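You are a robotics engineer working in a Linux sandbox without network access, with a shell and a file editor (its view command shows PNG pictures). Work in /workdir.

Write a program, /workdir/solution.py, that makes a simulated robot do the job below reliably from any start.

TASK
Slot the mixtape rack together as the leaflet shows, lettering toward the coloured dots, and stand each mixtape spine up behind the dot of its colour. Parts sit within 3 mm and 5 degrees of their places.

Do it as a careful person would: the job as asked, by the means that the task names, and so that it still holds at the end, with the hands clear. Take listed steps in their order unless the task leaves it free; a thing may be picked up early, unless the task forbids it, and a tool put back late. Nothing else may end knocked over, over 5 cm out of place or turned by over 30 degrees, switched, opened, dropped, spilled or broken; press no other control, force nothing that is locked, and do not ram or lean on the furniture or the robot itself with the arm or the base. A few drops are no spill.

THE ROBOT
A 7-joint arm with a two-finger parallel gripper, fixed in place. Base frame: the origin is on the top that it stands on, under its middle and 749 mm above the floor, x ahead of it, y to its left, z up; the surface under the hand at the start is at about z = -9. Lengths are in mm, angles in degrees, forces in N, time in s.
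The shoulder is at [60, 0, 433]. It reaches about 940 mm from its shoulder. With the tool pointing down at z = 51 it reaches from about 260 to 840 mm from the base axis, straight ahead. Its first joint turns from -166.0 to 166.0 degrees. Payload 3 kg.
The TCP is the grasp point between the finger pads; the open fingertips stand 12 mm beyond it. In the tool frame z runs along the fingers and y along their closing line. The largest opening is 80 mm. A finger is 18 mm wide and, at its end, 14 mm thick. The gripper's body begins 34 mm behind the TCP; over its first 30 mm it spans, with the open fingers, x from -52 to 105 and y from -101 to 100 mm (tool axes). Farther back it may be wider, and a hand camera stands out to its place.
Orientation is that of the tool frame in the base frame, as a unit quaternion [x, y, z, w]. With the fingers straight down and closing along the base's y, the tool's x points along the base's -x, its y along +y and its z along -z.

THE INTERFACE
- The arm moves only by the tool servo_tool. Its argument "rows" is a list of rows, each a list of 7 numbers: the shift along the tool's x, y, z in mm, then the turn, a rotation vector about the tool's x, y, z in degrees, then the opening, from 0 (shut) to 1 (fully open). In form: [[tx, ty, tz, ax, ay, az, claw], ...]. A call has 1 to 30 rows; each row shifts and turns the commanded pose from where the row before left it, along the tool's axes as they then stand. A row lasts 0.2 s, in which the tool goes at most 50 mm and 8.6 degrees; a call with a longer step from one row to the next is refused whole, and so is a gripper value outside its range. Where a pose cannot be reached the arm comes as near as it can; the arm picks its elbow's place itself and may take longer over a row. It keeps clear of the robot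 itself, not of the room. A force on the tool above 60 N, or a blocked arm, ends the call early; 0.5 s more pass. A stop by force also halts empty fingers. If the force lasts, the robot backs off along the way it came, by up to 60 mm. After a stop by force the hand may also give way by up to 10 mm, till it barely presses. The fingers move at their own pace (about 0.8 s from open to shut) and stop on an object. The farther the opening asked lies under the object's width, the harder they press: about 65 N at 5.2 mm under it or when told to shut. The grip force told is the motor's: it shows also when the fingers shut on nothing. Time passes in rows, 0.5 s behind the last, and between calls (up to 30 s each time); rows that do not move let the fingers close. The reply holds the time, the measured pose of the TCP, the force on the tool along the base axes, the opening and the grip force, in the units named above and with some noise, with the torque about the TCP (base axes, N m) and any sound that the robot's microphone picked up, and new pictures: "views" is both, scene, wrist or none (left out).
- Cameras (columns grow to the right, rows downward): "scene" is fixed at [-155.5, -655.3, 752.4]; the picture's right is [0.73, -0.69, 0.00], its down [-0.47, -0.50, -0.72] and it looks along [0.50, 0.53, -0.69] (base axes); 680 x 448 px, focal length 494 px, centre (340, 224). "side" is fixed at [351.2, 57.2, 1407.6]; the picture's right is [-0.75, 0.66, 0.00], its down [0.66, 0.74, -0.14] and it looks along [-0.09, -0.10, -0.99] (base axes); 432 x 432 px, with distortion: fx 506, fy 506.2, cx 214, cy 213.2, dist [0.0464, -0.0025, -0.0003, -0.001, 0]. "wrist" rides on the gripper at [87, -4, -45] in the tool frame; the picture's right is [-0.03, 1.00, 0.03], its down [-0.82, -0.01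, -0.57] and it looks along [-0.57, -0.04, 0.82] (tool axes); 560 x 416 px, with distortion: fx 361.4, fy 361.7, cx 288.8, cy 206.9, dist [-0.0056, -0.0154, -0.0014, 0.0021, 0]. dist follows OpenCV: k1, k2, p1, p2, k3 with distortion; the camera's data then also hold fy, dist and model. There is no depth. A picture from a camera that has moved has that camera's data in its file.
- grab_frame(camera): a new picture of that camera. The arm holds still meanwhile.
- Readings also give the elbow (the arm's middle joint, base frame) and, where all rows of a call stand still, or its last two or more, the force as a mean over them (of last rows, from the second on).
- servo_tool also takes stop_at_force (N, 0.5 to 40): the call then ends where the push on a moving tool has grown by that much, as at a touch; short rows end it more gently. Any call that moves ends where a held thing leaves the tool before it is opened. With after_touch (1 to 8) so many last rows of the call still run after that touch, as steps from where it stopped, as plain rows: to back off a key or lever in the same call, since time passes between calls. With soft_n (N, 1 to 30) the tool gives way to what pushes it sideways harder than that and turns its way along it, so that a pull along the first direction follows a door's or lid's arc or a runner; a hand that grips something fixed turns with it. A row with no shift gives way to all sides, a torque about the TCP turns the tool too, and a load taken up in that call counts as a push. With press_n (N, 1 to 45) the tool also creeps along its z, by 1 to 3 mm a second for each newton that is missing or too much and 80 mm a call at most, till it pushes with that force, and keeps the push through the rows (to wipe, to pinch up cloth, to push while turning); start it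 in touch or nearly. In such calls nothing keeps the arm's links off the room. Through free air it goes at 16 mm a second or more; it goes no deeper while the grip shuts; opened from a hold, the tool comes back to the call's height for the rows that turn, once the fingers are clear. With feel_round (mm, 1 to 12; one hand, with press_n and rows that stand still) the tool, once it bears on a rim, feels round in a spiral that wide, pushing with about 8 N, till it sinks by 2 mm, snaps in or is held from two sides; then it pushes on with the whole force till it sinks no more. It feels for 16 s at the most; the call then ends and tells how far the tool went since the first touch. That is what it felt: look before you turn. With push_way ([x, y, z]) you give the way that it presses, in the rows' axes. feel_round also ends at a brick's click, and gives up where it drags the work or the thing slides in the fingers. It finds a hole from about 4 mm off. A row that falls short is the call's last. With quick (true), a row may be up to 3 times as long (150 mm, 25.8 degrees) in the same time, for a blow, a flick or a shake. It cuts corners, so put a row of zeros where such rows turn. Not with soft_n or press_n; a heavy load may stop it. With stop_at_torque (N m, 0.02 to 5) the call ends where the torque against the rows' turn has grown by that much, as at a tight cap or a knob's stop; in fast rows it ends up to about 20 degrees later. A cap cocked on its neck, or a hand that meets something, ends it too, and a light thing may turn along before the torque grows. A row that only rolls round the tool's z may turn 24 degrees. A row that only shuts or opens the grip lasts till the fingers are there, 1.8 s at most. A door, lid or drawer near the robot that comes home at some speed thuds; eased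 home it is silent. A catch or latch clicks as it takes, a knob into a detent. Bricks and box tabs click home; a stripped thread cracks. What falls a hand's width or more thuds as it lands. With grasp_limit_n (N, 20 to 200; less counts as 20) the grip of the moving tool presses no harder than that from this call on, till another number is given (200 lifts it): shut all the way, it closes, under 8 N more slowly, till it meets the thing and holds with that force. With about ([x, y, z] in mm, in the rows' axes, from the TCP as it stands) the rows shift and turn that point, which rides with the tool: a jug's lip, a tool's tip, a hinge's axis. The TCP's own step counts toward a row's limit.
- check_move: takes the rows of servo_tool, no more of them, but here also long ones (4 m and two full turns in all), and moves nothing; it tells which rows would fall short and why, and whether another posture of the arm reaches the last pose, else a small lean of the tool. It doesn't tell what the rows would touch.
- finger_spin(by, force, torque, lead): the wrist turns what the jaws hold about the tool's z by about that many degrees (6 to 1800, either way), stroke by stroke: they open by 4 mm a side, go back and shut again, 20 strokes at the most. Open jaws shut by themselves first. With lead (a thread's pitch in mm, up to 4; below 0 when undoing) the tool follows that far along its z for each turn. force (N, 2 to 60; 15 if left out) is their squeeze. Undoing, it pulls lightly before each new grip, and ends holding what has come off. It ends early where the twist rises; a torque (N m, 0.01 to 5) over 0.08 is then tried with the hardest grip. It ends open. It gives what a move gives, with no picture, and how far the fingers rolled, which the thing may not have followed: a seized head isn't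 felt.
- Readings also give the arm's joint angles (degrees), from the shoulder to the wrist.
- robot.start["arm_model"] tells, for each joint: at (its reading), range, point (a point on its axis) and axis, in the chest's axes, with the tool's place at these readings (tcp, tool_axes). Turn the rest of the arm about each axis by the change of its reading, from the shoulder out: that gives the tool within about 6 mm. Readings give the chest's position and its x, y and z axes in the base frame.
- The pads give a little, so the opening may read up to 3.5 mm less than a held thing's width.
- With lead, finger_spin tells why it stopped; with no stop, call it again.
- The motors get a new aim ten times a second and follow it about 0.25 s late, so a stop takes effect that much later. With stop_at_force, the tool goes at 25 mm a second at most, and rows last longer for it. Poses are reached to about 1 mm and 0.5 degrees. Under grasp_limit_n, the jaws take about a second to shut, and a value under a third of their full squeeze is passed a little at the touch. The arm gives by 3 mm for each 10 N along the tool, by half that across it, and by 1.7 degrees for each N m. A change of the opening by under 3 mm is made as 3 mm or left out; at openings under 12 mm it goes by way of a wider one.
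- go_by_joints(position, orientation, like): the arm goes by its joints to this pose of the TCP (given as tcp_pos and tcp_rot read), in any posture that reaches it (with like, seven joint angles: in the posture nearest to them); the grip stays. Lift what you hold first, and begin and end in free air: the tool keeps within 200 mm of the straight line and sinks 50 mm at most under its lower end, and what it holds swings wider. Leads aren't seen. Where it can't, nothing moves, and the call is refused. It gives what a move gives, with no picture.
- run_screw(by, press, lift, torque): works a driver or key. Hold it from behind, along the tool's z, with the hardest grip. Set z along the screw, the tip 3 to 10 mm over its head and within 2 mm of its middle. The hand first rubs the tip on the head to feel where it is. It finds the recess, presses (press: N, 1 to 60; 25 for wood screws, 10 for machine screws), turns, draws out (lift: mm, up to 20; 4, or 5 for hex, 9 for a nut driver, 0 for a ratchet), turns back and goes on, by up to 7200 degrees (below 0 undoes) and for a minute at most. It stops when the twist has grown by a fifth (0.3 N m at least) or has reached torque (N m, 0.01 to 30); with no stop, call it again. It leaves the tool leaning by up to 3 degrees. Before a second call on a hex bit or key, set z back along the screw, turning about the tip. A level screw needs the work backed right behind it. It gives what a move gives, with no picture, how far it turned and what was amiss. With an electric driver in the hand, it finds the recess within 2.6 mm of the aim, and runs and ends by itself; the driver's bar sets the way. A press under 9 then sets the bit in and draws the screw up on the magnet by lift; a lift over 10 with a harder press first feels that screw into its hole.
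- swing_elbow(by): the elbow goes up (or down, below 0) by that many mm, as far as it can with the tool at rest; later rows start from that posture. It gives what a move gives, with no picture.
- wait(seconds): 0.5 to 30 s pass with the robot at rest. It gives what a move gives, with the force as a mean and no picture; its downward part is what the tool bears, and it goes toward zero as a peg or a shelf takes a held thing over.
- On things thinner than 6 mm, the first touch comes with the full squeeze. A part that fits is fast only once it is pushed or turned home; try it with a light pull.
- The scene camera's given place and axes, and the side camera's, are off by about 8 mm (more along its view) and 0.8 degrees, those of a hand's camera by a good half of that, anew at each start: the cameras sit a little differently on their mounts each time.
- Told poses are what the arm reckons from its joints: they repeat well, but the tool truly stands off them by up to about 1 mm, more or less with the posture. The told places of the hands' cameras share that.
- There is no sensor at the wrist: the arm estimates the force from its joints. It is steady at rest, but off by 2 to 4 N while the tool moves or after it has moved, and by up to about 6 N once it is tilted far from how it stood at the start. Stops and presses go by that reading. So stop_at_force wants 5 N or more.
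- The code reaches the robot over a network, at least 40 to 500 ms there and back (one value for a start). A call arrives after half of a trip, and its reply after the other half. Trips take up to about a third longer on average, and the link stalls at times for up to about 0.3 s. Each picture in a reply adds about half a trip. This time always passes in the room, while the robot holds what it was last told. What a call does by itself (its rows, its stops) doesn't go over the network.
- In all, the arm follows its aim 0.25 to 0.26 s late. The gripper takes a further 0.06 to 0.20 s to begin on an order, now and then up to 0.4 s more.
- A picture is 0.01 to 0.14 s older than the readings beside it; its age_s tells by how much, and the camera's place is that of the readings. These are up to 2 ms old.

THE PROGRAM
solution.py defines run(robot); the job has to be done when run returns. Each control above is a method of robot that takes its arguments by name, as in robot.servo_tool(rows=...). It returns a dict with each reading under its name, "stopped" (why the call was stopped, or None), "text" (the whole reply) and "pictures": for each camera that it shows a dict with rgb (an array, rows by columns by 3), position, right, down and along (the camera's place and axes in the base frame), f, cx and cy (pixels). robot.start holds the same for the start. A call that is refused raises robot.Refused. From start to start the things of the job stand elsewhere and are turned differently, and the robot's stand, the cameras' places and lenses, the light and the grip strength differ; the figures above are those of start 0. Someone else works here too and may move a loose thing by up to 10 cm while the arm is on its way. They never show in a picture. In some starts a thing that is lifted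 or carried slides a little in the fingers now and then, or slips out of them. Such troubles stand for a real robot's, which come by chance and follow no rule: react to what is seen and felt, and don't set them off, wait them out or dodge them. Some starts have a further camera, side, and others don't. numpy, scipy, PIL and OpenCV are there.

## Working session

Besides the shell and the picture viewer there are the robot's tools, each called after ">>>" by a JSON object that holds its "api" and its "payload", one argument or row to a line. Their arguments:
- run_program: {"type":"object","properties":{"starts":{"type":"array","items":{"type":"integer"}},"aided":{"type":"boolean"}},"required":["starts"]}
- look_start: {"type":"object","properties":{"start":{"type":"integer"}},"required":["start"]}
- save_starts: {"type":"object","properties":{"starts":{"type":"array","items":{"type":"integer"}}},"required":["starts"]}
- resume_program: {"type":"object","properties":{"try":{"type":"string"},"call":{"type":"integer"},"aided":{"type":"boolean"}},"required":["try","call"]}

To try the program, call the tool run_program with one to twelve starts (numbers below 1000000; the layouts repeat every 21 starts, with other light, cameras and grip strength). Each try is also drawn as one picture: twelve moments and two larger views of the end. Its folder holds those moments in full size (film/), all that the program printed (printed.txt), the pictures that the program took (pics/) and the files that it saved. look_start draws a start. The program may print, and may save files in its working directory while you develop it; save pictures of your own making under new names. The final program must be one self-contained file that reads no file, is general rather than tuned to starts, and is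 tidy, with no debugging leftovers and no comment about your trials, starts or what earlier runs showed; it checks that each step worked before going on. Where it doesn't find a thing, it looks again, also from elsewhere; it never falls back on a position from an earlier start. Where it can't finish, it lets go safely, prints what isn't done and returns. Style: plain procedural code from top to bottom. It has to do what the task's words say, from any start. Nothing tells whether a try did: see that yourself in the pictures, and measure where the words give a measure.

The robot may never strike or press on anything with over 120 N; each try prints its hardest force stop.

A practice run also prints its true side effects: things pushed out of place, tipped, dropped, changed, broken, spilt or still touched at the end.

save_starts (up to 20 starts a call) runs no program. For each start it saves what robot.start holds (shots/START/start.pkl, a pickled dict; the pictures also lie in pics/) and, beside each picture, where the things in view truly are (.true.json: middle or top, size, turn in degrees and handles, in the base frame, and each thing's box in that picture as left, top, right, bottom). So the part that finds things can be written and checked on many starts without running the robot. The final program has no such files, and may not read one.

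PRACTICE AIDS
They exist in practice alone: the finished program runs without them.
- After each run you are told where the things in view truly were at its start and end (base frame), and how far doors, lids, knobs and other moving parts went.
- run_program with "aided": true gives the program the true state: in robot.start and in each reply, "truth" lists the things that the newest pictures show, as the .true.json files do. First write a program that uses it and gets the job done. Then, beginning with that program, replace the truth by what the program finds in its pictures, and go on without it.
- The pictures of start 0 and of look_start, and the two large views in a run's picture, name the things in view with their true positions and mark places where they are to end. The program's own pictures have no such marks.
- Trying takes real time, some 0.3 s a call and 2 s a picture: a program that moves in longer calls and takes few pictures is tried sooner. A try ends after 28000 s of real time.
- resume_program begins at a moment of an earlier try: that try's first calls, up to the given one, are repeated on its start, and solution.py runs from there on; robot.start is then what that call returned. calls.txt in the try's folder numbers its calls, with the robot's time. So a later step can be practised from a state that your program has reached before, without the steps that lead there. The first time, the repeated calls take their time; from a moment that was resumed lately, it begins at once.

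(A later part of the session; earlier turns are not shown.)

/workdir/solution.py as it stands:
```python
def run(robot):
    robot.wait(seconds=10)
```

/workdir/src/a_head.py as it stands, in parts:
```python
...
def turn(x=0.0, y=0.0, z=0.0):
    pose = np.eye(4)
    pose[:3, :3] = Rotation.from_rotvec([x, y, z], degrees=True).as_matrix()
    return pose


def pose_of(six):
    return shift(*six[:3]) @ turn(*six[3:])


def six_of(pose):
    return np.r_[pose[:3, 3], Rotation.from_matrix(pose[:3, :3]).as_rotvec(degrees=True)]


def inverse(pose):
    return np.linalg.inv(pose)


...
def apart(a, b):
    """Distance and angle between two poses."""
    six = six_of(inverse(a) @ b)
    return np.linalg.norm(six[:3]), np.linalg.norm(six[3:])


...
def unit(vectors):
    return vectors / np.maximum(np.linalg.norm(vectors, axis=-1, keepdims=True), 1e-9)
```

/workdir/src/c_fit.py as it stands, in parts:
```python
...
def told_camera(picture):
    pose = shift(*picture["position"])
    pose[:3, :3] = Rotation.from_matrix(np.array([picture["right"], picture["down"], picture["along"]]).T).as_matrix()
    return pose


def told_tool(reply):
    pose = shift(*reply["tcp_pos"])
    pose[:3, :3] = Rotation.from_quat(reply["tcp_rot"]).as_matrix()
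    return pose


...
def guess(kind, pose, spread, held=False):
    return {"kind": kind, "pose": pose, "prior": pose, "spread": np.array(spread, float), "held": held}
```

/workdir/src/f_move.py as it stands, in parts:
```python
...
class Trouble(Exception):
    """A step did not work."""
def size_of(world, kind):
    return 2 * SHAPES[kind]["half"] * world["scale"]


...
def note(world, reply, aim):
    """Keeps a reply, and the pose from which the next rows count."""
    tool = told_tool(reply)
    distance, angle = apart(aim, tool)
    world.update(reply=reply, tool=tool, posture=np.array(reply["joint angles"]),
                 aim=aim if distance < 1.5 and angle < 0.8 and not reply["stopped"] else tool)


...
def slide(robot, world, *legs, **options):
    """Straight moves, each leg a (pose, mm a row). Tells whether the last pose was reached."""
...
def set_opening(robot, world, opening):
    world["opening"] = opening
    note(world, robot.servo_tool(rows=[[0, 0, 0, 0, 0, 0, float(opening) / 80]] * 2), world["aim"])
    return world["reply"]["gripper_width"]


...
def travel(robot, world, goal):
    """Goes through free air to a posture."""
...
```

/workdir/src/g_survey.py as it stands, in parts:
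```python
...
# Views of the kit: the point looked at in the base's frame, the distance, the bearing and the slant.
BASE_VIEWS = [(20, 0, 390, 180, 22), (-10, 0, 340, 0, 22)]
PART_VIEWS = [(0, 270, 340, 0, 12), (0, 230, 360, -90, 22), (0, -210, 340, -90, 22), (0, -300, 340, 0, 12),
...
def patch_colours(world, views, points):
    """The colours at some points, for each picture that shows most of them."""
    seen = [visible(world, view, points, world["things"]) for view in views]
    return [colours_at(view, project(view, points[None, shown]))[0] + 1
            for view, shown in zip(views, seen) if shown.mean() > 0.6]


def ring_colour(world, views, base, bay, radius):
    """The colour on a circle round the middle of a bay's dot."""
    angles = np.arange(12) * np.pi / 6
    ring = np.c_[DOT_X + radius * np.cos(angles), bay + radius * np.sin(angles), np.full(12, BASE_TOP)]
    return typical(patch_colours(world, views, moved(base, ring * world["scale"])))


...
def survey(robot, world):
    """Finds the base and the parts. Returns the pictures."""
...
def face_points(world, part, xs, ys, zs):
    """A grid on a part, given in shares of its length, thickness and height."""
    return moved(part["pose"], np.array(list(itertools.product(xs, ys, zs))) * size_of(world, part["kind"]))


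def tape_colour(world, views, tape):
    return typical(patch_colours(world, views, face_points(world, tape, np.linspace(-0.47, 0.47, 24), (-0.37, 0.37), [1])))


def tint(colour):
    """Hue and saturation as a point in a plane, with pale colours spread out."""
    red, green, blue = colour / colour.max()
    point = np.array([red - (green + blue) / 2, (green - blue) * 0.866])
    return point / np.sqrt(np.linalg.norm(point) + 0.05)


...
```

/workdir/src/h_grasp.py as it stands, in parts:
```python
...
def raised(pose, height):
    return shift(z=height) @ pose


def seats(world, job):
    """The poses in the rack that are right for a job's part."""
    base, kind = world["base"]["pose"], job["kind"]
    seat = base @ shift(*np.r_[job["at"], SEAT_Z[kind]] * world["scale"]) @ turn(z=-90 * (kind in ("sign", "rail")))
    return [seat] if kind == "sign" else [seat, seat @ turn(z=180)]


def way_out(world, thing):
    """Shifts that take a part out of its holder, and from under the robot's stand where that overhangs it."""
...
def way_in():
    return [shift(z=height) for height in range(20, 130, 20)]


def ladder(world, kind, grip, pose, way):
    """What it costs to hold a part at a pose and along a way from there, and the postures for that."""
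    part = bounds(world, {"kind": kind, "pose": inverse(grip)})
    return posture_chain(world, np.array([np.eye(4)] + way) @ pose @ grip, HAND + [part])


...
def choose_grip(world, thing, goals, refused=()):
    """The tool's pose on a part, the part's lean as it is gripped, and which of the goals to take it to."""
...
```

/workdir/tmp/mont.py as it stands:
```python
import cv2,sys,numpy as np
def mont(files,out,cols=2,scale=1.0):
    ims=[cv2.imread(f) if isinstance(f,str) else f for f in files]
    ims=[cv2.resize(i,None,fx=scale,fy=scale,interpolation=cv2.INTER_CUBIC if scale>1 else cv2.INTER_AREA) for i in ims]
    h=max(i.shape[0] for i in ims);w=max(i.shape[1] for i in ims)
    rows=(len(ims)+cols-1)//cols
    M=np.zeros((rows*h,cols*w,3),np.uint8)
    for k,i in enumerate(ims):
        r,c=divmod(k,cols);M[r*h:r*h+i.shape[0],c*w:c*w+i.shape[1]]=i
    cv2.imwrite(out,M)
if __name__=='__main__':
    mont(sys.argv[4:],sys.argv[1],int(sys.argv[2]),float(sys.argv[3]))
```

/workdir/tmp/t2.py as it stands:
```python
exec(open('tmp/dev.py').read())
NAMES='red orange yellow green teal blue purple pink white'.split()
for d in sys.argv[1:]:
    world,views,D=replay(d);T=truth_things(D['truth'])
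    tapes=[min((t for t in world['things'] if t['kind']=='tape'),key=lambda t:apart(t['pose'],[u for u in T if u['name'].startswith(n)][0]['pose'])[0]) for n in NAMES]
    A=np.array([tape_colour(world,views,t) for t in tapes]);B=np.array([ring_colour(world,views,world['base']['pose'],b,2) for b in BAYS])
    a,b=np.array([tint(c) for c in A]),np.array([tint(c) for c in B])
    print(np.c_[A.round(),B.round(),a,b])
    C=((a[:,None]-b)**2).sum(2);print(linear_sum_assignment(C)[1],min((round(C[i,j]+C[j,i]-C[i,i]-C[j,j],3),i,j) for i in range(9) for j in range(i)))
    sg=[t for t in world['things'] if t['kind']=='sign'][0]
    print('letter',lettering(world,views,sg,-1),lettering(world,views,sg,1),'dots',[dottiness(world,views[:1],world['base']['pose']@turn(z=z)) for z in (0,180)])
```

```bash
cd /workdir; python3 - <<'E'
p='/workdir/src/g_survey.py';s=open(p).read()
i=s.index('def tint(')
s=s[:i]+'''def tints(colours):
    """Hue and saturation, freed of the light's own colour, as points in a plane with the pale colours spread out."""
    colours = np.array(colours) / max(colours, key=min)
    red, green, blue = colours.T / colours.max(1)
    points = np.c_[red - (green + blue) / 2, (green - blue) * 0.866]
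    return points / np.sqrt(np.linalg.norm(points, axis=1, keepdims=True) + 0.05)


def lettering(world, views, sign, side):
    """How much writing the pictures show on one face of the sign; None if they don't show that face."""
    points = face_points(world, sign, np.linspace(-0.28, 0.28, 90), [side / 2], (0.72, 0.78, 0.84))
    facing = [view for view in views if unit(view["camera"][:3, 3] - points.mean(0)) @ sign["pose"][:3, 1] * side > 0.12]
    contrasts = [abs(np.diff(np.log(patch[:, 0] + 25))).mean() for patch in patch_colours(world, facing, points)]
    return np.median(contrasts) if contrasts else None


'''
s=s.replace("BASE_VIEWS = [(20, 0, 390, 180, 22)","BASE_VIEWS = [(40, 0, 410, 180, 27)")
open(p,'w').write(s)
E
sed -i 's/a,b=np.array(\[tint(c) for c in A\]),np.array(\[tint(c) for c in B\])/a,b=tints(list(A)),tints(list(B))/; /print(np.c_/d; s/,b,2) for b/,b,1.2) for b/' tmp/t2.py; python3 tmp/t2.py runs/009_start{2,13,37}
cat > src/i_work.py <<'E'
# ---------------------------------------------------------------- taking a part and putting it in

HOVER_OPENING = 44
# Heights over its seat at which a part is aimed afresh, and under which it is pushed in slowly.
AIM_HEIGHTS = {"divider": (36,), "sign": (44,), "rail": (44,), "tape": (76, 52)}
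ENTRY_HEIGHT = {"divider": 32, "sign": 40, "rail": 40, "tape": 15}


def forget(world, thing):
    world["things"] = [other for other in world["things"] if other is not thing]


def refit(world, views, thing, spread, reaches=(8, 5, 3, 2, 2)):
    """Measures a thing afresh near where it is believed to be, and tells how well it matches there."""
    trial = guess(thing["kind"], thing["pose"], spread, thing["held"])
    fit(world, views, [trial], [other for other in world["things"] if other is not thing], reaches)
    log("  refit", thing["kind"], "held" * thing["held"], six_of(inverse(thing["pose"]) @ trial["pose"]), round(trial["match"], 2), round(trial["shown"]))  #dev
    if trial["match"] < 0.5:
        return False
    change = trial["pose"] @ inverse(thing["pose"])
    for other in world["things"]:
        if other is thing or (thing["kind"] == "base" and other.get("seated")):
            other["pose"] = change @ other["pose"]
    return True


def take(robot, world, part, job):
    """Grips a part and lifts it. Returns the number of the seat for which the grip is meant."""
    kind = part["kind"]
    thickness = size_of(world, kind)[1]
    grip, lean, number = choose_grip(world, part, seats(world, job))
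    way = way_out(world, part)
    postures = ladder(world, kind, grip, part["pose"] @ turn(x=lean), way)[1]
    way = way[:len(postures) - 1]
    hover = min(len(way), 4)
    log("take", kind, six_of(grip), lean, number, len(way), round(world["price"], 1))  #dev
    set_opening(robot, world, HOVER_OPENING)
    travel(robot, world, postures[hover])
    if not refit(world, [snap(robot, world)], part, (3, 3, 0.7, 2, 0.2, 2)):
        raise Trouble("it is not where it was")
    tool = part["pose"] @ turn(x=lean) @ grip
    set_opening(robot, world, thickness + FINGER_ROOM[kind])
    if not (slide(robot, world, (way[min(1, hover - 1)] @ raised(tool, 8), 15)) and slide(robot, world, (raised(tool, 18), 4), (tool, 4), stop_at_force=8)):
        raise Trouble("the fingers did not get round it")
    width = set_opening(robot, world, 0)
    log("  width", width, thickness, world["reply"]["force"], six_of(inverse(tool) @ world["tool"]))  #dev
    if not thickness - 3.5 < width < thickness + 1.5:
        raise Trouble("the fingers did not close on it")
    in_hand = six_of(grip @ inverse(world["tool"]) @ part["pose"] @ turn(x=lean)) * [1, 0, 1, 0, 1, 0]
    part.update(held=True, pose=inverse(grip) @ pose_of(in_hand))
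    tool = world["aim"]
    slide(robot, world, (way[0] @ tool, 4), *[(step @ tool, 10) for step in way[1:]])
    check_hold(world, part)
    return number


def check_hold(world, part):
    if world["reply"]["gripper_width"] < size_of(world, part["kind"])[1] - 3.5:
        raise Trouble("it slipped out of the fingers")


def aim(robot, world, part, job, number):
    """Looks at the rack and the held part. Returns the tool's pose at which the part would sit in its seat."""
    check_hold(world, part)
    view = snap(robot, world)
    refit(world, [view], part, (3, 0.5, 2, 0.2, 3, 0.2), (14, 8, 5, 3, 2.5))
    if not refit(world, [view], world["base"], (2, 2, 1, 0.12, 0.12, 0.7)):
        raise Trouble("the rack is not where it was")
    return seats(world, job)[number] @ inverse(part["pose"])


def put_in(robot, world, part, job, number):
    kind = part["kind"]
    postures = ladder(world, kind, inverse(part["pose"]), seats(world, job)[number], way_in())[1]
    travel(robot, world, postures[-1])
    home = aim(robot, world, part, job, number)
    for height in AIM_HEIGHTS[kind]:
        above = world["tool"][2, 3] - home[2, 3]
        slide(robot, world, (raised(home, above - 5), 3), (raised(home, height), 5), stop_at_force=8)
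        home = aim(robot, world, part, job, number)
        log("  off", six_of(inverse(home @ part["pose"]) @ world["tool"] @ part["pose"]), world["reply"]["stopped"])  #dev
    slide(robot, world, (raised(home, AIM_HEIGHTS[kind][-1] - 3), 1.5), (raised(home, ENTRY_HEIGHT[kind]), 3.5), (raised(home, -1), 2), stop_at_force=8)
    log("  end", six_of(inverse(home @ part["pose"]) @ world["tool"] @ part["pose"]), world["reply"]["stopped"], world["reply"]["force"])  #dev
    if world["tool"][2, 3] - home[2, 3] > 2.5:
        snap(robot, world)  #dev
        raise Trouble("it does not go in")
    part.update(held=False, seated=True, pose=seats(world, job)[number])
    set_opening(robot, world, size_of(world, kind)[1] + FINGER_ROOM[kind] * 0.75)
    slide(robot, world, (raised(world["aim"], 20), 5), (raised(world["aim"], 70), 15))
    refit(world, [snap(robot, world)], part, (3, 3, 3, 3, 3, 3))


def run(robot):
    DEV["robot"] = robot  #dev
    mount = inverse(told_tool(robot.start)) @ told_camera(robot.start["pictures"]["wrist"])
    world = {"told_mount": mount, "mount": mount, "scale": 0.97, "things": [], "floor": 300, "headroom": 0, "opening": 80}
    note(world, robot.start, told_tool(robot.start))
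    slide(robot, world, (raised(world["aim"], max(380 - world["aim"][2, 3], 0)), 30))
    views = survey(robot, world)
    dump(world, views)  #dev
    world["headroom"] = TRAVEL_HEIGHT
    tapes = [thing for thing in world["things"] if thing["kind"] == "tape"]
    dots = tints([ring_colour(world, views, world["base"]["pose"], bay, 1.2) for bay in BAYS])
    spines = tints([tape_colour(world, views, tape) for tape in tapes])
    for bay, number in zip(*linear_sum_assignment(((dots[:, None] - spines) ** 2).sum(2))):
        tapes[number]["at"] = (0, BAYS[bay])
    jobs = [{"kind": "divider", "at": (0, y)} for y in SLOTS] + [{"kind": "sign", "at": (NOTCH_X, 0)}, {"kind": "rail", "at": (-NOTCH_X, 0)}]
    jobs += [{"kind": "tape", "at": (0, y)} for y in BAYS]
    for job in jobs:
        parts = [thing for thing in world["things"] if thing["kind"] == job["kind"] and not thing.get("seated") and thing.get("at", job["at"]) == job["at"]]
        part = min(parts, key=lambda thing: apart(thing["pose"], world["base"]["pose"])[0])
        if job["kind"] == "sign":
            front, back = (lettering(world, views, part, side) for side in (-1, 1))
            log("lettering", front, back)  #dev
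            if (front or 0.1) < (back or 0.1):
                part["pose"] = part["pose"] @ turn(z=180)
        try:
            put_in(robot, world, part, job, take(robot, world, part, job))
        except Trouble as trouble:
            print(job, trouble)
            return
E
cat > tmp/devtail.py <<'E'


DEV = {}
def log(*a):
    np.set_printoptions(suppress=True,precision=2,linewidth=170,formatter={'float_kind':lambda x:'%.2f'%x})
    with open('log.txt','a') as f: print(*a,file=f)
def dump(world,views):
    import pickle
    V=[{k:(x.astype(np.float16) if k=='image' else x) for k,x in v.items() if k not in('edges','lines')} for v in views]
    pickle.dump(dict(views=V,ordered=True,told_mount=world['told_mount'],kit=world['kit'],truth=DEV['robot'].start.get('truth')),open('survey.pkl','wb'))
_snap=snap
def snap(robot,world):
    import pickle
    v=_snap(robot,world);DEV['n']=DEV.get('n',0)+1
    log(' snap',DEV['n'],'t',world['reply']['time_s'])
    with open('snaps.pkl','ab') as f: pickle.dump(({k:x for k,x in world.items() if k!='reply'},v['width']),f)
    return v
E
cat > build.sh <<'E'
#!/bin/bash
cd /workdir
if [ "$1" = final ]; then cat src/[a-z]_*.py | grep -v '#dev$' > solution.py; else cat src/[a-z]_*.py tmp/devtail.py > solution.py; fi
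python3 -c "import ast;ast.parse(open('solution.py').read())"; python3 -m pyflakes solution.py 2>/dev/null; wc -l solution.py
E
chmod +x build.sh; ./build.sh
```

```text
[0 1 2 3 4 5 6 7 8] (np.float32(0.181), 8, 7)
letter None 0.028107867 dots [np.float32(0.6288787), np.float32(0.010024425)]
[0 1 2 3 4 5 6 7 8] (np.float32(0.216), 2, 1)
letter None 0.01755385 dots [np.float32(0.39478633), np.float32(0.004841918)]
[0 1 2 3 4 5 6 7 8] (np.float32(0.258), 2, 1)
letter 0.111946896 0.021732152 dots [np.float32(0.47474915), np.float32(0.007086988)]
1124 solution.py
```

>>> {"api": "run_program", "payload": {
  "starts": [0,1],
  "aided": true
}}

```text
start 0: the program ran to its end; ended at 104 s after 52 calls; force stops 0; side effects: wj rack wall2 is still touched; picture: runs/011_start0/film.png
truly, at the start (base frame, mm): rack divider middle [371.0, 243.0, 29.0], turned 169.0 degrees; rack divider middle [363.0, 199.0, 29.0], turned 169.0 degrees; rack divider middle [354.0, 155.0, 29.0], turned 169.0 degrees; rack divider middle [346.0, 111.0, 29.0], turned 169.0 degrees; front rail middle [179.0, -73.0, 17.0], turned 83.0 degrees; rack sign middle [428.0, -128.0, 47.0], turned 79.0 degrees; red mixtape middle [309.0, -476.0, 33.0], turned 169.0 degrees; orange mixtape middle [180.0, -398.0, 33.0], turned 169.0 degrees; yellow mixtape middle [322.0, -406.0, 33.0], turned 169.0 degrees; green mixtape middle [186.0, -362.0, 33.0], turned 169.0 degrees; teal mixtape middle [335.0, -336.0, 33.0], turned 169.0 degrees; blue mixtape middle [174.0, -433.0, 33.0], turned 169.0 degrees; purple mixtape middle [315.0, -441.0, 33.0], turned 169.0 degrees; pink mixtape middle [328.0, -371.0, 33.0], turned 169.0 degrees; white mixtape middle [193.0, -327.0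, 33.0], turned 168.0 degrees; mixtape rack leaflet middle [621.0, 20.0, 128.0], turned -98.0 degrees
truly, at the end (base frame, mm): rack divider middle [371.0, 243.0, 29.0], turned 169.0 degrees; rack divider middle [363.0, 199.0, 29.0], turned 169.0 degrees; rack divider middle [316.0, -53.0, 46.0], turned 169.0 degrees; rack divider middle [335.0, 50.0, 36.0], turned 170.0 degrees; front rail middle [179.0, -73.0, 17.0], turned 83.0 degrees; rack sign middle [428.0, -128.0, 47.0], turned 79.0 degrees; red mixtape middle [309.0, -476.0, 33.0], turned 169.0 degrees; orange mixtape middle [180.0, -398.0, 33.0], turned 169.0 degrees; yellow mixtape middle [322.0, -406.0, 33.0], turned 169.0 degrees; green mixtape middle [186.0, -362.0, 33.0], turned 169.0 degrees; teal mixtape middle [335.0, -336.0, 33.0], turned 169.0 degrees; blue mixtape middle [174.0, -433.0, 33.0], turned 169.0 degrees; purple mixtape middle [315.0, -441.0, 33.0], turned 169.0 degrees; pink mixtape middle [328.0, -371.0, 33.0], turned 169.0 degrees; white mixtape middle [193.0, -327.0, 33.0], turned 168.0 degrees; tape rack base middle [306.0, -105.0, 16.0], turned -101.0 degrees
{'kind': 'divider', 'at': (0, 56.1)} it does not go in

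start 1: the program ran to its end; ended at 79 s after 36 calls; force stops 0; side effects: wj rack wall3 is still touched; picture: runs/011_start1/film.png
truly, at the start (base frame, mm): rack divider middle [313.0, 48.0, 29.0], turned 174.0 degrees; rack divider middle [309.0, 3.0, 29.0], turned 174.0 degrees; rack divider middle [304.0, -43.0, 29.0], turned -5.0 degrees; rack divider middle [300.0, -89.0, 29.0], turned 174.0 degrees; front rail middle [152.0, -299.0, 17.0], turned 84.0 degrees; rack sign middle [404.0, -324.0, 48.0], turned 84.0 degrees; red mixtape middle [313.0, -688.0, 33.0], turned 174.0 degrees; orange mixtape middle [176.0, -620.0, 33.0], turned 174.0 degrees; yellow mixtape middle [320.0, -616.0, 33.0], turned 174.0 degrees; green mixtape middle [179.0, -584.0, 33.0], turned 174.0 degrees; teal mixtape middle [328.0, -543.0, 33.0], turned 174.0 degrees; blue mixtape middle [172.0, -656.0, 33.0], turned 174.0 degrees; purple mixtape middle [317.0, -652.0, 33.0], turned -6.0 degrees; pink mixtape middle [324.0, -579.0, 33.0], turned 174.0 degrees; white mixtape middle [183.0, -547.0, 33.0], turned 174.0 degrees; mixtape rack leaflet middle [567.0, -162.0, 117.0], turned -94.0 degrees
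truly, at the end (base frame, mm): rack divider middle [313.0, 48.0, 29.0], turned 174.0 degrees; rack divider middle [309.0, 3.0, 29.0], turned 174.0 degrees; rack divider middle [304.0, -43.0, 29.0], turned -5.0 degrees; rack divider middle [294.0, -152.0, 47.0], turned 174.0 degrees; front rail middle [152.0, -299.0, 17.0], turned 84.0 degrees; rack sign middle [404.0, -324.0, 48.0], turned 84.0 degrees; red mixtape middle [313.0, -688.0, 33.0], turned 174.0 degrees; orange mixtape middle [176.0, -620.0, 33.0], turned 174.0 degrees; yellow mixtape middle [320.0, -616.0, 33.0], turned 174.0 degrees; green mixtape middle [179.0, -584.0, 33.0], turned 174.0 degrees; teal mixtape middle [328.0, -543.0, 33.0], turned 174.0 degrees; blue mixtape middle [172.0, -656.0, 33.0], turned 174.0 degrees; purple mixtape middle [317.0, -652.0, 33.0], turned -6.0 degrees; pink mixtape middle [324.0, -579.0, 33.0], turned 174.0 degrees; white mixtape middle [183.0, -547.0, 33.0], turned 174.0 degrees; tape rack base middle [278.0, -312.0, 16.0], turned -96.0 degrees
{'kind': 'divider', 'at': (0, 168.25)} it does not go in
```

```bash
cd /workdir; for s in 0 1; do grep -v -e cand -e snap runs/011_start$s/log.txt; done; python3 tmp/mont.py tmp/m.png 3 1 $(ls runs/011_start0/pics/*wrist.png | tail -5) $(ls runs/011_start1/pics/*wrist.png | tail -1)
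```

```text
base_in 0.8 0.9 403 [320.88 -102.37 -19.38 -0.24 0.28 169.65]
base_in 0.75 0.9 454 [284.29 -107.53 -15.22 0.49 -0.54 169.55]
base_in 0.79 0.93 390 [318.22 -101.24 -18.12 -0.54 0.27 169.68]
mount [-6.97 -6.14 -7.82 0.35 0.17 0.21] 0.9358296592726268 [305.61 -105.04 0.97 0.03 0.05 -10.52]
take divider [-7.00 0.00 50.09 179.32 -0.00 15.69] 0 1 8 3.3
  refit divider  [-0.37 1.13 -0.08 1.27 0.07 -0.06] 0.95 86
  width 7.6 7.486637274181028 [-1.0, -0.9, -0.3] [-0.00 0.35 -0.46 -0.05 0.06 0.06]
  refit divider held [0.23 0.18 -0.56 0.01 -0.25 0.13] 0.94 55
  refit base  [-0.14 -0.18 -0.05 -0.02 0.09 0.05] 0.94 249
  refit divider held [-0.07 -0.07 0.30 -0.11 0.11 0.01] 0.95 55
  refit base  [0.20 0.10 -0.09 0.08 0.10 -0.02] 0.85 173
  off [1.20 0.61 36.66 -0.12 0.02 0.26] None
  end [0.14 0.10 1.95 -0.14 0.13 0.26] None [1.6, -0.1, 6.0]
  refit divider  [0.12 0.06 2.64 -0.05 0.03 0.15] 0.93 79
take divider [14.00 0.00 50.09 -0.00 -170.00 -0.00] 0 0 8 4.1
  refit divider  [0.42 -1.18 -0.01 -1.07 -0.09 -0.06] 0.92 82
  width 7.6 7.486637274181028 [0.9, 0.2, 1.9] [-0.01 0.37 0.11 -0.29 -0.06 -0.32]
  refit divider held [-0.37 -0.16 -0.03 0.13 0.12 0.06] 0.93 50
  refit base  [-0.08 0.25 0.04 -0.04 -0.06 -0.01] 0.95 298
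  refit divider held [-0.39 -0.07 0.81 0.14 0.03 -0.05] 0.81 50
  refit base  [0.04 -0.13 -0.04 0.03 0.05 -0.01] 0.88 226
  off [0.01 0.15 36.02 0.31 -0.09 -0.08] None
  end [-0.35 -0.32 12.90 -0.07 0.22 -0.17] stopped in row 16: the force on the tool changed by as much as was asked; the commanded pose now lies on the row's line, as far along as the tool got [-0.2, -1.6, -4.8]
base_in 0.84 0.94 393 [277.46 -313.90 -10.99 0.95 0.36 174.66]
base_in 0.76 0.92 461 [273.07 -311.59 -9.40 -0.31 0.17 174.66]
base_in 0.81 0.94 429 [279.23 -313.21 -8.98 0.75 0.37 174.67]
mount [0.43 0.59 -5.77 -0.25 0.15 0.28] 0.9541165138133102 [277.30 -311.79 2.63 0.04 0.17 -5.54]
take divider [0.00 0.00 51.20 177.27 -0.00 31.26] 0 1 8 4.3
  refit divider  [-0.23 -0.59 0.23 -0.18 0.02 0.04] 0.89 77
  width 7.7 7.632932110506495 [-1.0, 1.9, 1.7] [-0.09 -0.71 0.21 -0.13 0.00 -0.22]
  refit divider held [-0.17 0.15 -0.84 0.07 0.08 -0.05] 0.94 48
  refit base  [0.40 -0.31 0.82 -0.06 0.04 0.12] 0.97 195
  refit divider held [0.22 0.12 -0.13 0.09 -0.20 -0.07] 0.95 47
  refit base  [0.05 0.79 -0.77 0.04 0.16 -0.04] 0.95 125
  off [0.56 1.03 35.36 0.08 0.19 -0.03] None
  end [-0.28 -0.13 11.77 0.08 0.19 -0.03] stopped in row 16: the force on the tool changed by as much as was asked; the commanded pose now lies on the row's line, as far along as the tool got [0.0, 2.0, 1.1]
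```

View /workdir/tmp/m.png

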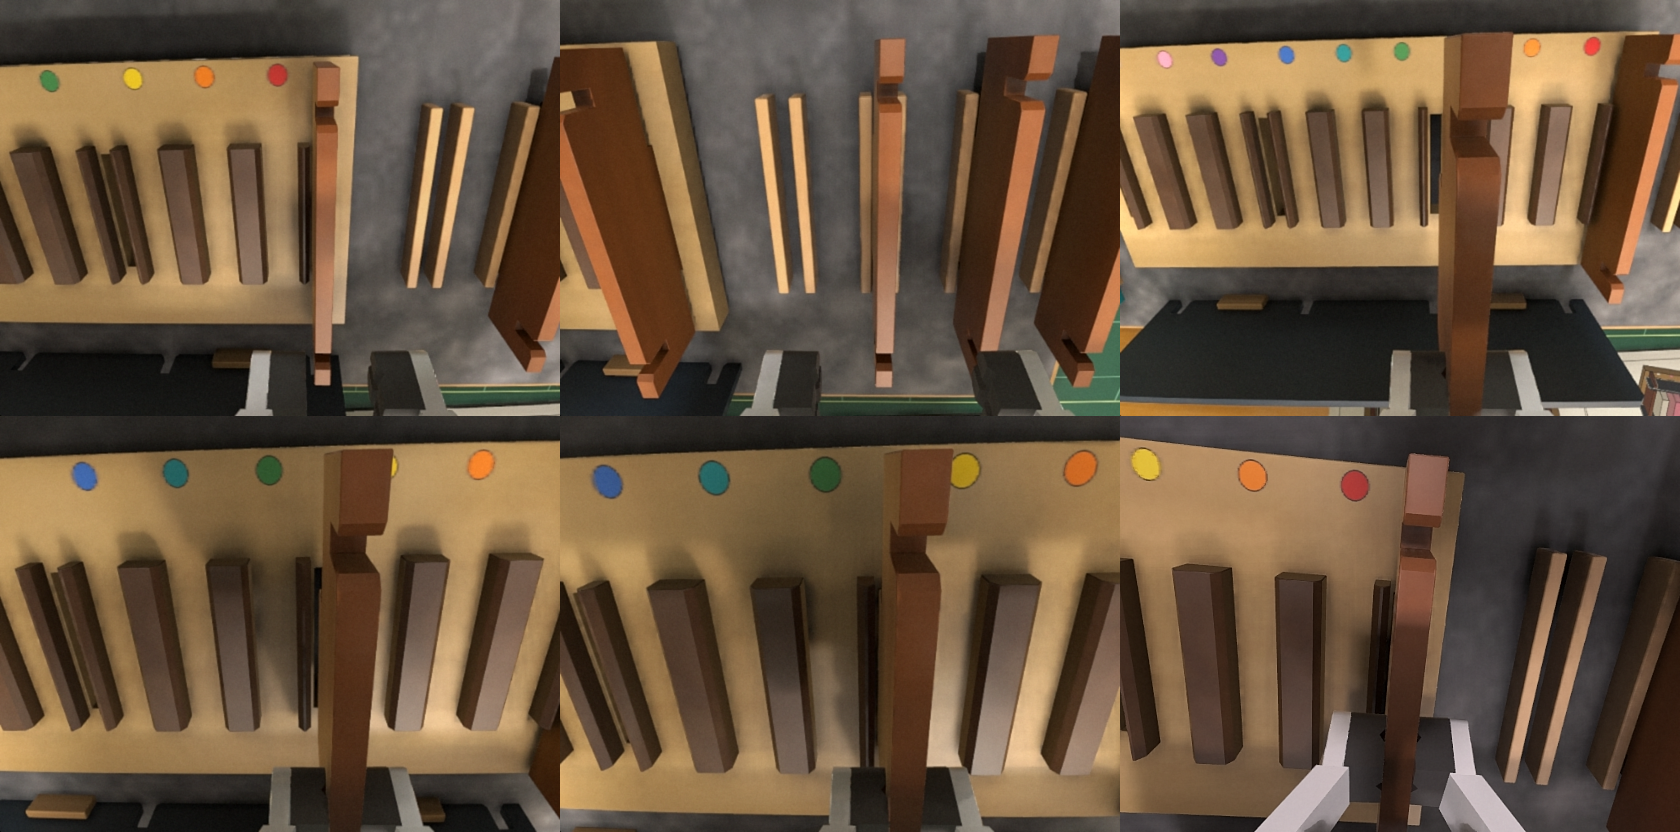

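```bash
cd /workdir; python3 - <<'E'
p='/workdir/src/i_work.py';s=open(p).read()
s=s.replace('''    if world["tool"][2, 3] - home[2, 3] > 2.5:
''','''    for k in range(14):  #dev
        slide(robot, world, (raised(world["aim"], -2), 1), *[(raised(world["aim"], -2), 1)] * 2)  #dev
        log("   push", six_of(inverse(home @ part["pose"]) @ world["tool"] @ part["pose"]), world["reply"]["force"], world["reply"]["wrist_torque"], [(k, v) for k, v in world["reply"].items() if k not in robot.start and "allow" not in k and "mean" not in k])  #dev
        if world["reply"]["force"][2] > 18: break  #dev
    if world["tool"][2, 3] - home[2, 3] > 2.5:
''')
open(p,'w').write(s)
E
./build.sh
```

```text
1128 solution.py
```

>>> {"api": "run_program", "payload": {
  "starts": [0],
  "aided": true
}}

```text
start 0: the program ran to its end; ended at 287 s after 144 calls; force stops 1, the hardest at 72 N; side effects: wj rack rail is still touched; picture: runs/012_start0/film.png
truly, at the start (base frame, mm): rack divider middle [371.0, 243.0, 29.0], turned 169.0 degrees; rack divider middle [363.0, 199.0, 29.0], turned 169.0 degrees; rack divider middle [354.0, 155.0, 29.0], turned 169.0 degrees; rack divider middle [346.0, 111.0, 29.0], turned 169.0 degrees; front rail middle [179.0, -73.0, 17.0], turned 83.0 degrees; rack sign middle [428.0, -128.0, 47.0], turned 79.0 degrees; red mixtape middle [309.0, -476.0, 33.0], turned 169.0 degrees; orange mixtape middle [180.0, -398.0, 33.0], turned 169.0 degrees; yellow mixtape middle [322.0, -406.0, 33.0], turned 169.0 degrees; green mixtape middle [186.0, -362.0, 33.0], turned 169.0 degrees; teal mixtape middle [335.0, -336.0, 33.0], turned 169.0 degrees; blue mixtape middle [174.0, -433.0, 33.0], turned 169.0 degrees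; purple mixtape middle [315.0, -441.0, 33.0], turned 169.0 degrees; pink mixtape middle [328.0, -371.0, 33.0], turned 169.0 degrees; white mixtape middle [193.0, -327.0, 33.0], turned 168.0 degrees; mixtape rack leaflet middle [621.0, 20.0, 128.0], turned -98.0 degrees
truly, at the end (base frame, mm): rack divider middle [324.0, -279.0, 108.0], turned 168.0 degrees; rack divider middle [347.0, -176.0, 108.0], turned 168.0 degrees; rack divider middle [370.0, -74.0, 108.0], turned 168.0 degrees; rack divider middle [392.0, 29.0, 108.0], turned 168.0 degrees; front rail middle [242.0, -91.0, 168.0], turned 81.0 degrees; rack sign middle [428.0, -140.0, 113.0], turned -103.0 degrees; red mixtape middle [501.0, -523.0, 24.0], turned 165.0 degrees; orange mixtape middle [279.0, -425.0, 115.0], turned 168.0 degrees; yellow mixtape middle [525.0, -455.0, 24.0], turned 165.0 degrees; green mixtape middle [287.0, -391.0, 115.0], turned 168.0 degrees; teal mixtape middle [539.0, -387.0, 24.0], turned 166.0 degrees; blue mixtape middle [271.0, -461.0, 115.0], turned 168.0 degrees; purple mixtape middle [503.0, -486.0, 24.0], turned 168.0 degrees; pink mixtape middle [526.0, -421.0, 24.0], turned 170.0 degrees; white mixtape middle [294.0, -356.0, 115.0], turned 168.0 degrees; tape rack base middle [349.0, -123.0, 93.0], turned -103.0 degrees
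{'kind': 'rail', 'at': (-61.1, 0)} the rack is not where it was
```

```bash
cd /workdir; grep -v -e cand -e snap -e base_in runs/012_start0/log.txt | cut -c1-150; tail -12 runs/012_start0/calls.txt | cut -c1-250
```

```text
mount [-6.96 -6.15 -7.49 0.36 0.18 0.23] 0.9357206422202587 [305.58 -105.08 0.69 0.02 0.04 -10.54]
take divider [-7.00 0.00 50.08 179.32 -0.00 15.69] 0 1 8 3.2
  refit divider  [-0.36 1.19 0.07 1.34 0.04 -0.06] 0.95 87
  width 7.6 7.485765137762083 [0.2, -1.1, -0.4] [0.34 0.01 -0.02 -0.07 -0.21 -0.07]
  refit divider held [0.10 0.15 -0.23 -0.10 -0.13 0.07] 0.93 56
  refit base  [-0.08 -0.16 -0.11 0.02 0.11 0.02] 0.95 247
  refit divider held [0.03 -0.04 -0.02 -0.01 -0.02 0.04] 0.98 56
  refit base  [0.29 0.08 -0.22 0.05 0.06 -0.01] 0.83 173
  off [0.96 0.31 36.69 0.19 -0.03 0.18] None
  end [0.35 0.27 7.10 0.19 -0.03 0.18] stopped in row 19: the force on the tool changed by as much as was asked; the commanded pose now lies on the ro
   push [0.19 0.04 6.40 0.19 -0.03 0.18] [0.7, 1.5, -1.0] [-0.22, 0.14, -0.02] []
   push [0.17 0.13 6.11 0.20 -0.14 0.18] [-0.5, 1.3, 6.2] [-0.13, 0.26, -0.05] []
   push [0.19 -0.06 4.20 0.07 -0.04 0.28] [1.3, 1.6, 6.4] [0.11, 0.21, -0.05] []
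   push [0.04 0.12 2.00 -0.04 -0.05 0.27] [0.0, 1.0, 7.4] [0.03, 0.15, -0.04] []
   push [0.30 0.38 0.30 0.07 -0.04 0.28] [0.0, 0.3, 7.5] [0.05, 0.1, -0.06] []
   push [-0.54 -0.05 -0.84 0.04 0.30 0.28] [1.2, -0.9, 19.7] [0.08, 0.73, 0.01] []
  refit divider  [0.16 -0.48 0.08 -0.05 0.08 0.22] 0.96 84
take divider [14.00 0.00 50.08 -0.00 -170.00 -0.00] 0 0 8 4.1
  refit divider  [0.34 -1.11 0.01 -1.03 -0.08 -0.07] 0.85 82
  width 7.6 7.485765137762083 [1.3, -2.2, -0.5] [0.29 0.45 0.22 0.02 0.04 0.13]
  refit divider held [-0.85 -0.15 -0.08 0.16 0.70 0.11] 0.94 49
  refit base  [-0.30 0.44 0.25 -0.06 -0.06 0.04] 0.95 298
  refit divider held [-0.15 -0.08 0.81 0.11 -0.15 -0.08] 0.8 49
  refit base  [0.12 -0.19 -0.21 0.05 0.13 -0.02] 0.87 227
  off [-0.70 0.11 36.97 0.10 -0.10 -0.05] None
  end [-0.71 0.25 11.87 0.10 -0.10 -0.05] stopped in row 16: the force on the tool changed by as much as was asked; the commanded pose now lies on the
   push [-0.52 0.29 11.97 0.10 -0.10 -0.05] [1.3, 0.4, -1.2] [0.04, 0.11, -0.22] []
   push [-0.30 0.24 10.80 0.09 0.02 -0.05] [0.0, -0.6, 4.9] [-0.02, 0.23, -0.19] []
   push [-0.72 0.36 9.40 0.09 0.02 -0.05] [-0.2, 0.3, 4.7] [0.03, 0.19, -0.23] []
   push [-0.36 0.11 6.90 0.09 0.02 -0.05] [0.3, 1.0, 4.4] [-0.05, 0.26, -0.17] []
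   push [-0.35 0.13 4.70 0.08 0.01 -0.16] [0.5, 1.2, 5.6] [-0.08, 0.16, -0.19] []
   push [-0.45 0.21 3.20 0.19 0.03 -0.17] [1.0, 2.8, 5.6] [-0.06, 0.16, -0.21] []
   push [-0.32 0.13 0.90 0.19 0.03 -0.17] [-0.6, 1.8, 6.3] [-0.1, 0.08, -0.24] []
   push [0.10 -0.03 0.32 0.11 -0.33 -0.16] [-6.3, 2.2, 12.7] [-0.15, -0.46, -0.34] []
   push [0.31 -0.03 0.06 0.14 -0.56 -0.04] [-1.7, 0.3, 28.6] [-0.05, 0.88, 0.01] []
  refit divider  [1.60 0.79 -0.58 0.11 -0.65 -0.02] 0.92 75
take divider [0.00 0.00 50.08 -0.00 -170.00 -0.00] 0 0 8 3.1
  refit divider  [0.25 -0.85 0.22 -1.02 0.13 -0.03] 0.9 89
  width 7.6 7.485765137762083 [2.3, 0.0, -1.0] [0.32 -0.22 -0.41 -0.09 0.20 -0.07]
  refit divider held [-0.06 -0.19 -0.84 -0.02 0.05 0.12] 0.93 54
  refit base  [0.85 0.76 0.16 -0.05 -0.06 -0.29] 0.9 245
  refit divider held [0.05 0.02 -0.05 0.06 0.03 -0.03] 0.97 54
  refit base  [-0.15 -0.43 -0.01 0.05 0.03 -0.01] 0.86 207
  off [0.47 0.52 35.93 0.01 -0.10 -0.06] None
  end [0.43 -0.10 1.83 0.02 -0.34 -0.16] None [0.4, 2.1, 7.3]
   push [0.42 -0.01 0.03 0.02 -0.34 -0.16] [0.6, 2.0, 6.9] [-0.19, 0.15, -0.08] []
   push [0.45 0.32 -0.87 0.02 -0.21 -0.06] [-2.1, 0.6, 14.0] [-0.08, 0.77, -0.03] []
   push [0.59 0.12 -0.87 -0.09 -0.35 -0.15] [-2.4, 3.8, 18.2] [-0.27, -0.65, -0.04] []
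  refit divider  [1.30 0.21 -0.74 -0.08 -0.43 -0.08] 0.94 71
take divider [0.00 0.00 50.08 -180.00 0.00 0.00] 0 1 8 1.3
  refit divider  [-0.30 1.23 0.40 1.23 -0.02 -0.01] 0.93 93
  width 7.6 7.485765137762083 [0.9, 0.8, 0.2] [0.12 -0.29 -0.04 -0.12 -0.04 0.02]
  refit divider held [-0.06 0.20 -0.57 -0.02 0.13 0.09] 0.89 51
  refit base  [0.42 0.32 0.43 -0.02 0.04 0.05] 0.9 108
  refit divider held [-0.03 -0.07 -0.20 -0.02 -0.09 0.01] 0.92 51
  refit base  [-0.04 -0.00 -0.10 0.06 -0.01 0.03] 0.86 83
  off [0.72 -0.61 36.57 -0.14 0.15 0.17] None
  end [-0.25 0.03 2.37 0.08 0.28 0.17] None [2.3, -0.5, 3.9]
   push [-0.46 0.01 0.08 0.07 0.40 0.17] [1.9, -0.2, 3.3] [-0.23, -0.05, -0.14] []
   push [-0.32 -0.19 -0.53 0.09 0.17 0.17] [1.5, 1.5, 6.3] [-0.28, -0.83, -0.06] []
   push [-0.43 -0.20 -0.62 -0.03 0.27 0.17] [2.2, 4.1, 16.1] [-0.03, -0.44, -0.11] []
   push [-0.55 -0.11 -0.62 0.07 0.40 0.17] [-2.4, 1.8, 19.5] [0.05, 0.56, -0.21] []
  refit divider  [-1.17 -0.62 -0.86 -0.13 0.61 0.13] 0.95 80
lettering 0.01880731 0.31583735
take sign [15.00 0.00 85.57 0.00 180.00 0.00] 0 0 8 2.4
  refit sign  [0.53 3.04 0.23 2.10 0.03 0.07] 0.85 54
  width 5.7 5.614323853321573 [4.8, -0.3, 1.0] [-0.06 -1.02 0.09 0.46 -0.13 0.09]
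  refit sign held [0.29 -0.11 -1.03 0.02 -0.30 -0.01] 0.94 31
  refit base  [0.02 0.00 0.18 -0.00 -0.11 0.10] 0.9 178
  refit sign held [0.29 0.06 -0.32 -0.03 0.10 0.04] 0.93 32
  refit base  [-0.32 0.11 -0.62 -0.03 -0.10 -0.03] 0.93 171
  off [-0.20 0.40 44.36 -0.15 0.32 0.32] None
  end [0.08 -0.03 -0.72 0.04 0.01 -0.00] stopped in row 25: the force on the tool changed by as much as was asked; the commanded pose now lies on the 
   push [0.03 0.29 -0.92 0.04 0.01 -0.09] [0.8, 1.2, 6.9] [0.71, 0.06, 0.0] []
   push [-0.27 0.23 -0.92 0.04 0.01 -0.09] [-0.2, -0.2, 13.2] [0.71, -0.08, -0.07] []
   push [-0.40 0.41 -0.92 0.04 0.01 -0.09] [-2.9, -2.1, 18.0] [-0.94, 0.42, -0.01] []
   push [-0.38 0.80 -1.02 0.04 0.01 -0.00] [-1.7, 0.0, 23.7] [0.72, 0.16, 0.12] []
  refit sign  [-0.74 0.23 4.15 0.29 0.65 0.19] 0.96 38
take rail [105.00 0.00 27.69 0.00 180.00 0.00] 0 0 8 16.1
  refit rail  [-0.24 0.23 -0.06 0.28 -0.02 0.00] 0.9 43
  width 4.9 5.61432385332156 [2.4, 0.2, -0.8] [-0.05 0.07 0.08 0.05 0.17 0.17]
  refit rail held [0.02 0.26 0.88 -0.04 -0.19 -0.02] 0.09 22
  refit base  [0.23 0.73 0.06 -0.00 0.01 0.62] 0.18 69
133 262.8 s grab_frame
134 265.7 s servo_tool
135 271.3 s go_by_joints
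136 273.8 s go_by_joints
137 274.0 s grab_frame
138 275.4 s servo_tool
139 276.7 s servo_tool
140 279.0 s servo_tool
141 280.4 s servo_tool
142 284.7 s servo_tool
143 286.9 s go_by_joints
144 287.1 s grab_frame
```

View /workdir/runs/012_start0/film.png

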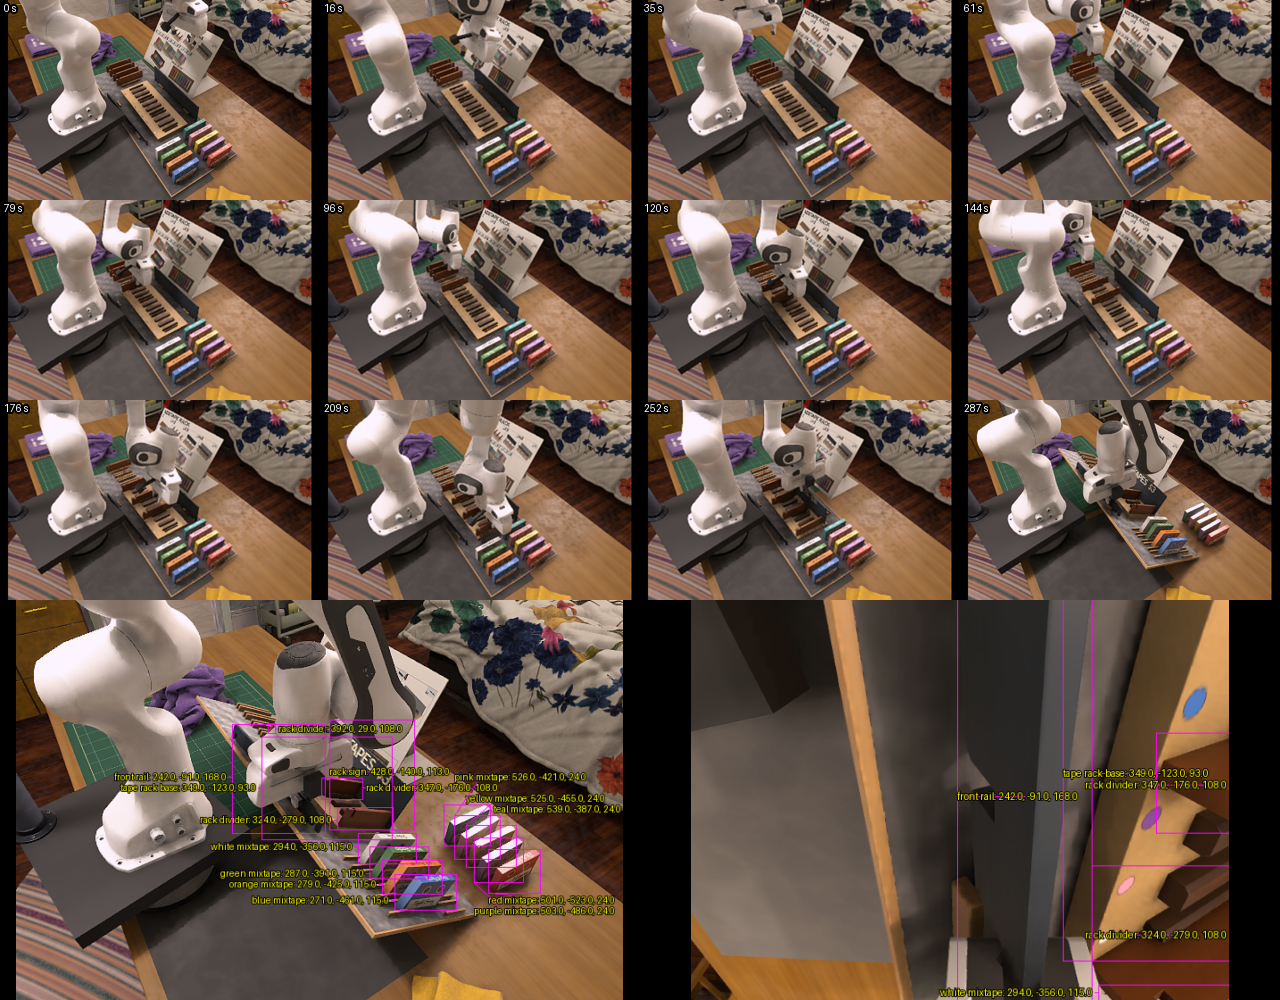

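```bash
cd /workdir; python3 tmp/mont.py tmp/m.png 2 1.6 $(ls runs/012_start0/pics/*wrist.png | sed -n '3,4p') $(ls runs/012_start0/pics/*wrist.png | tail -2)
```

```text
(no output)
```

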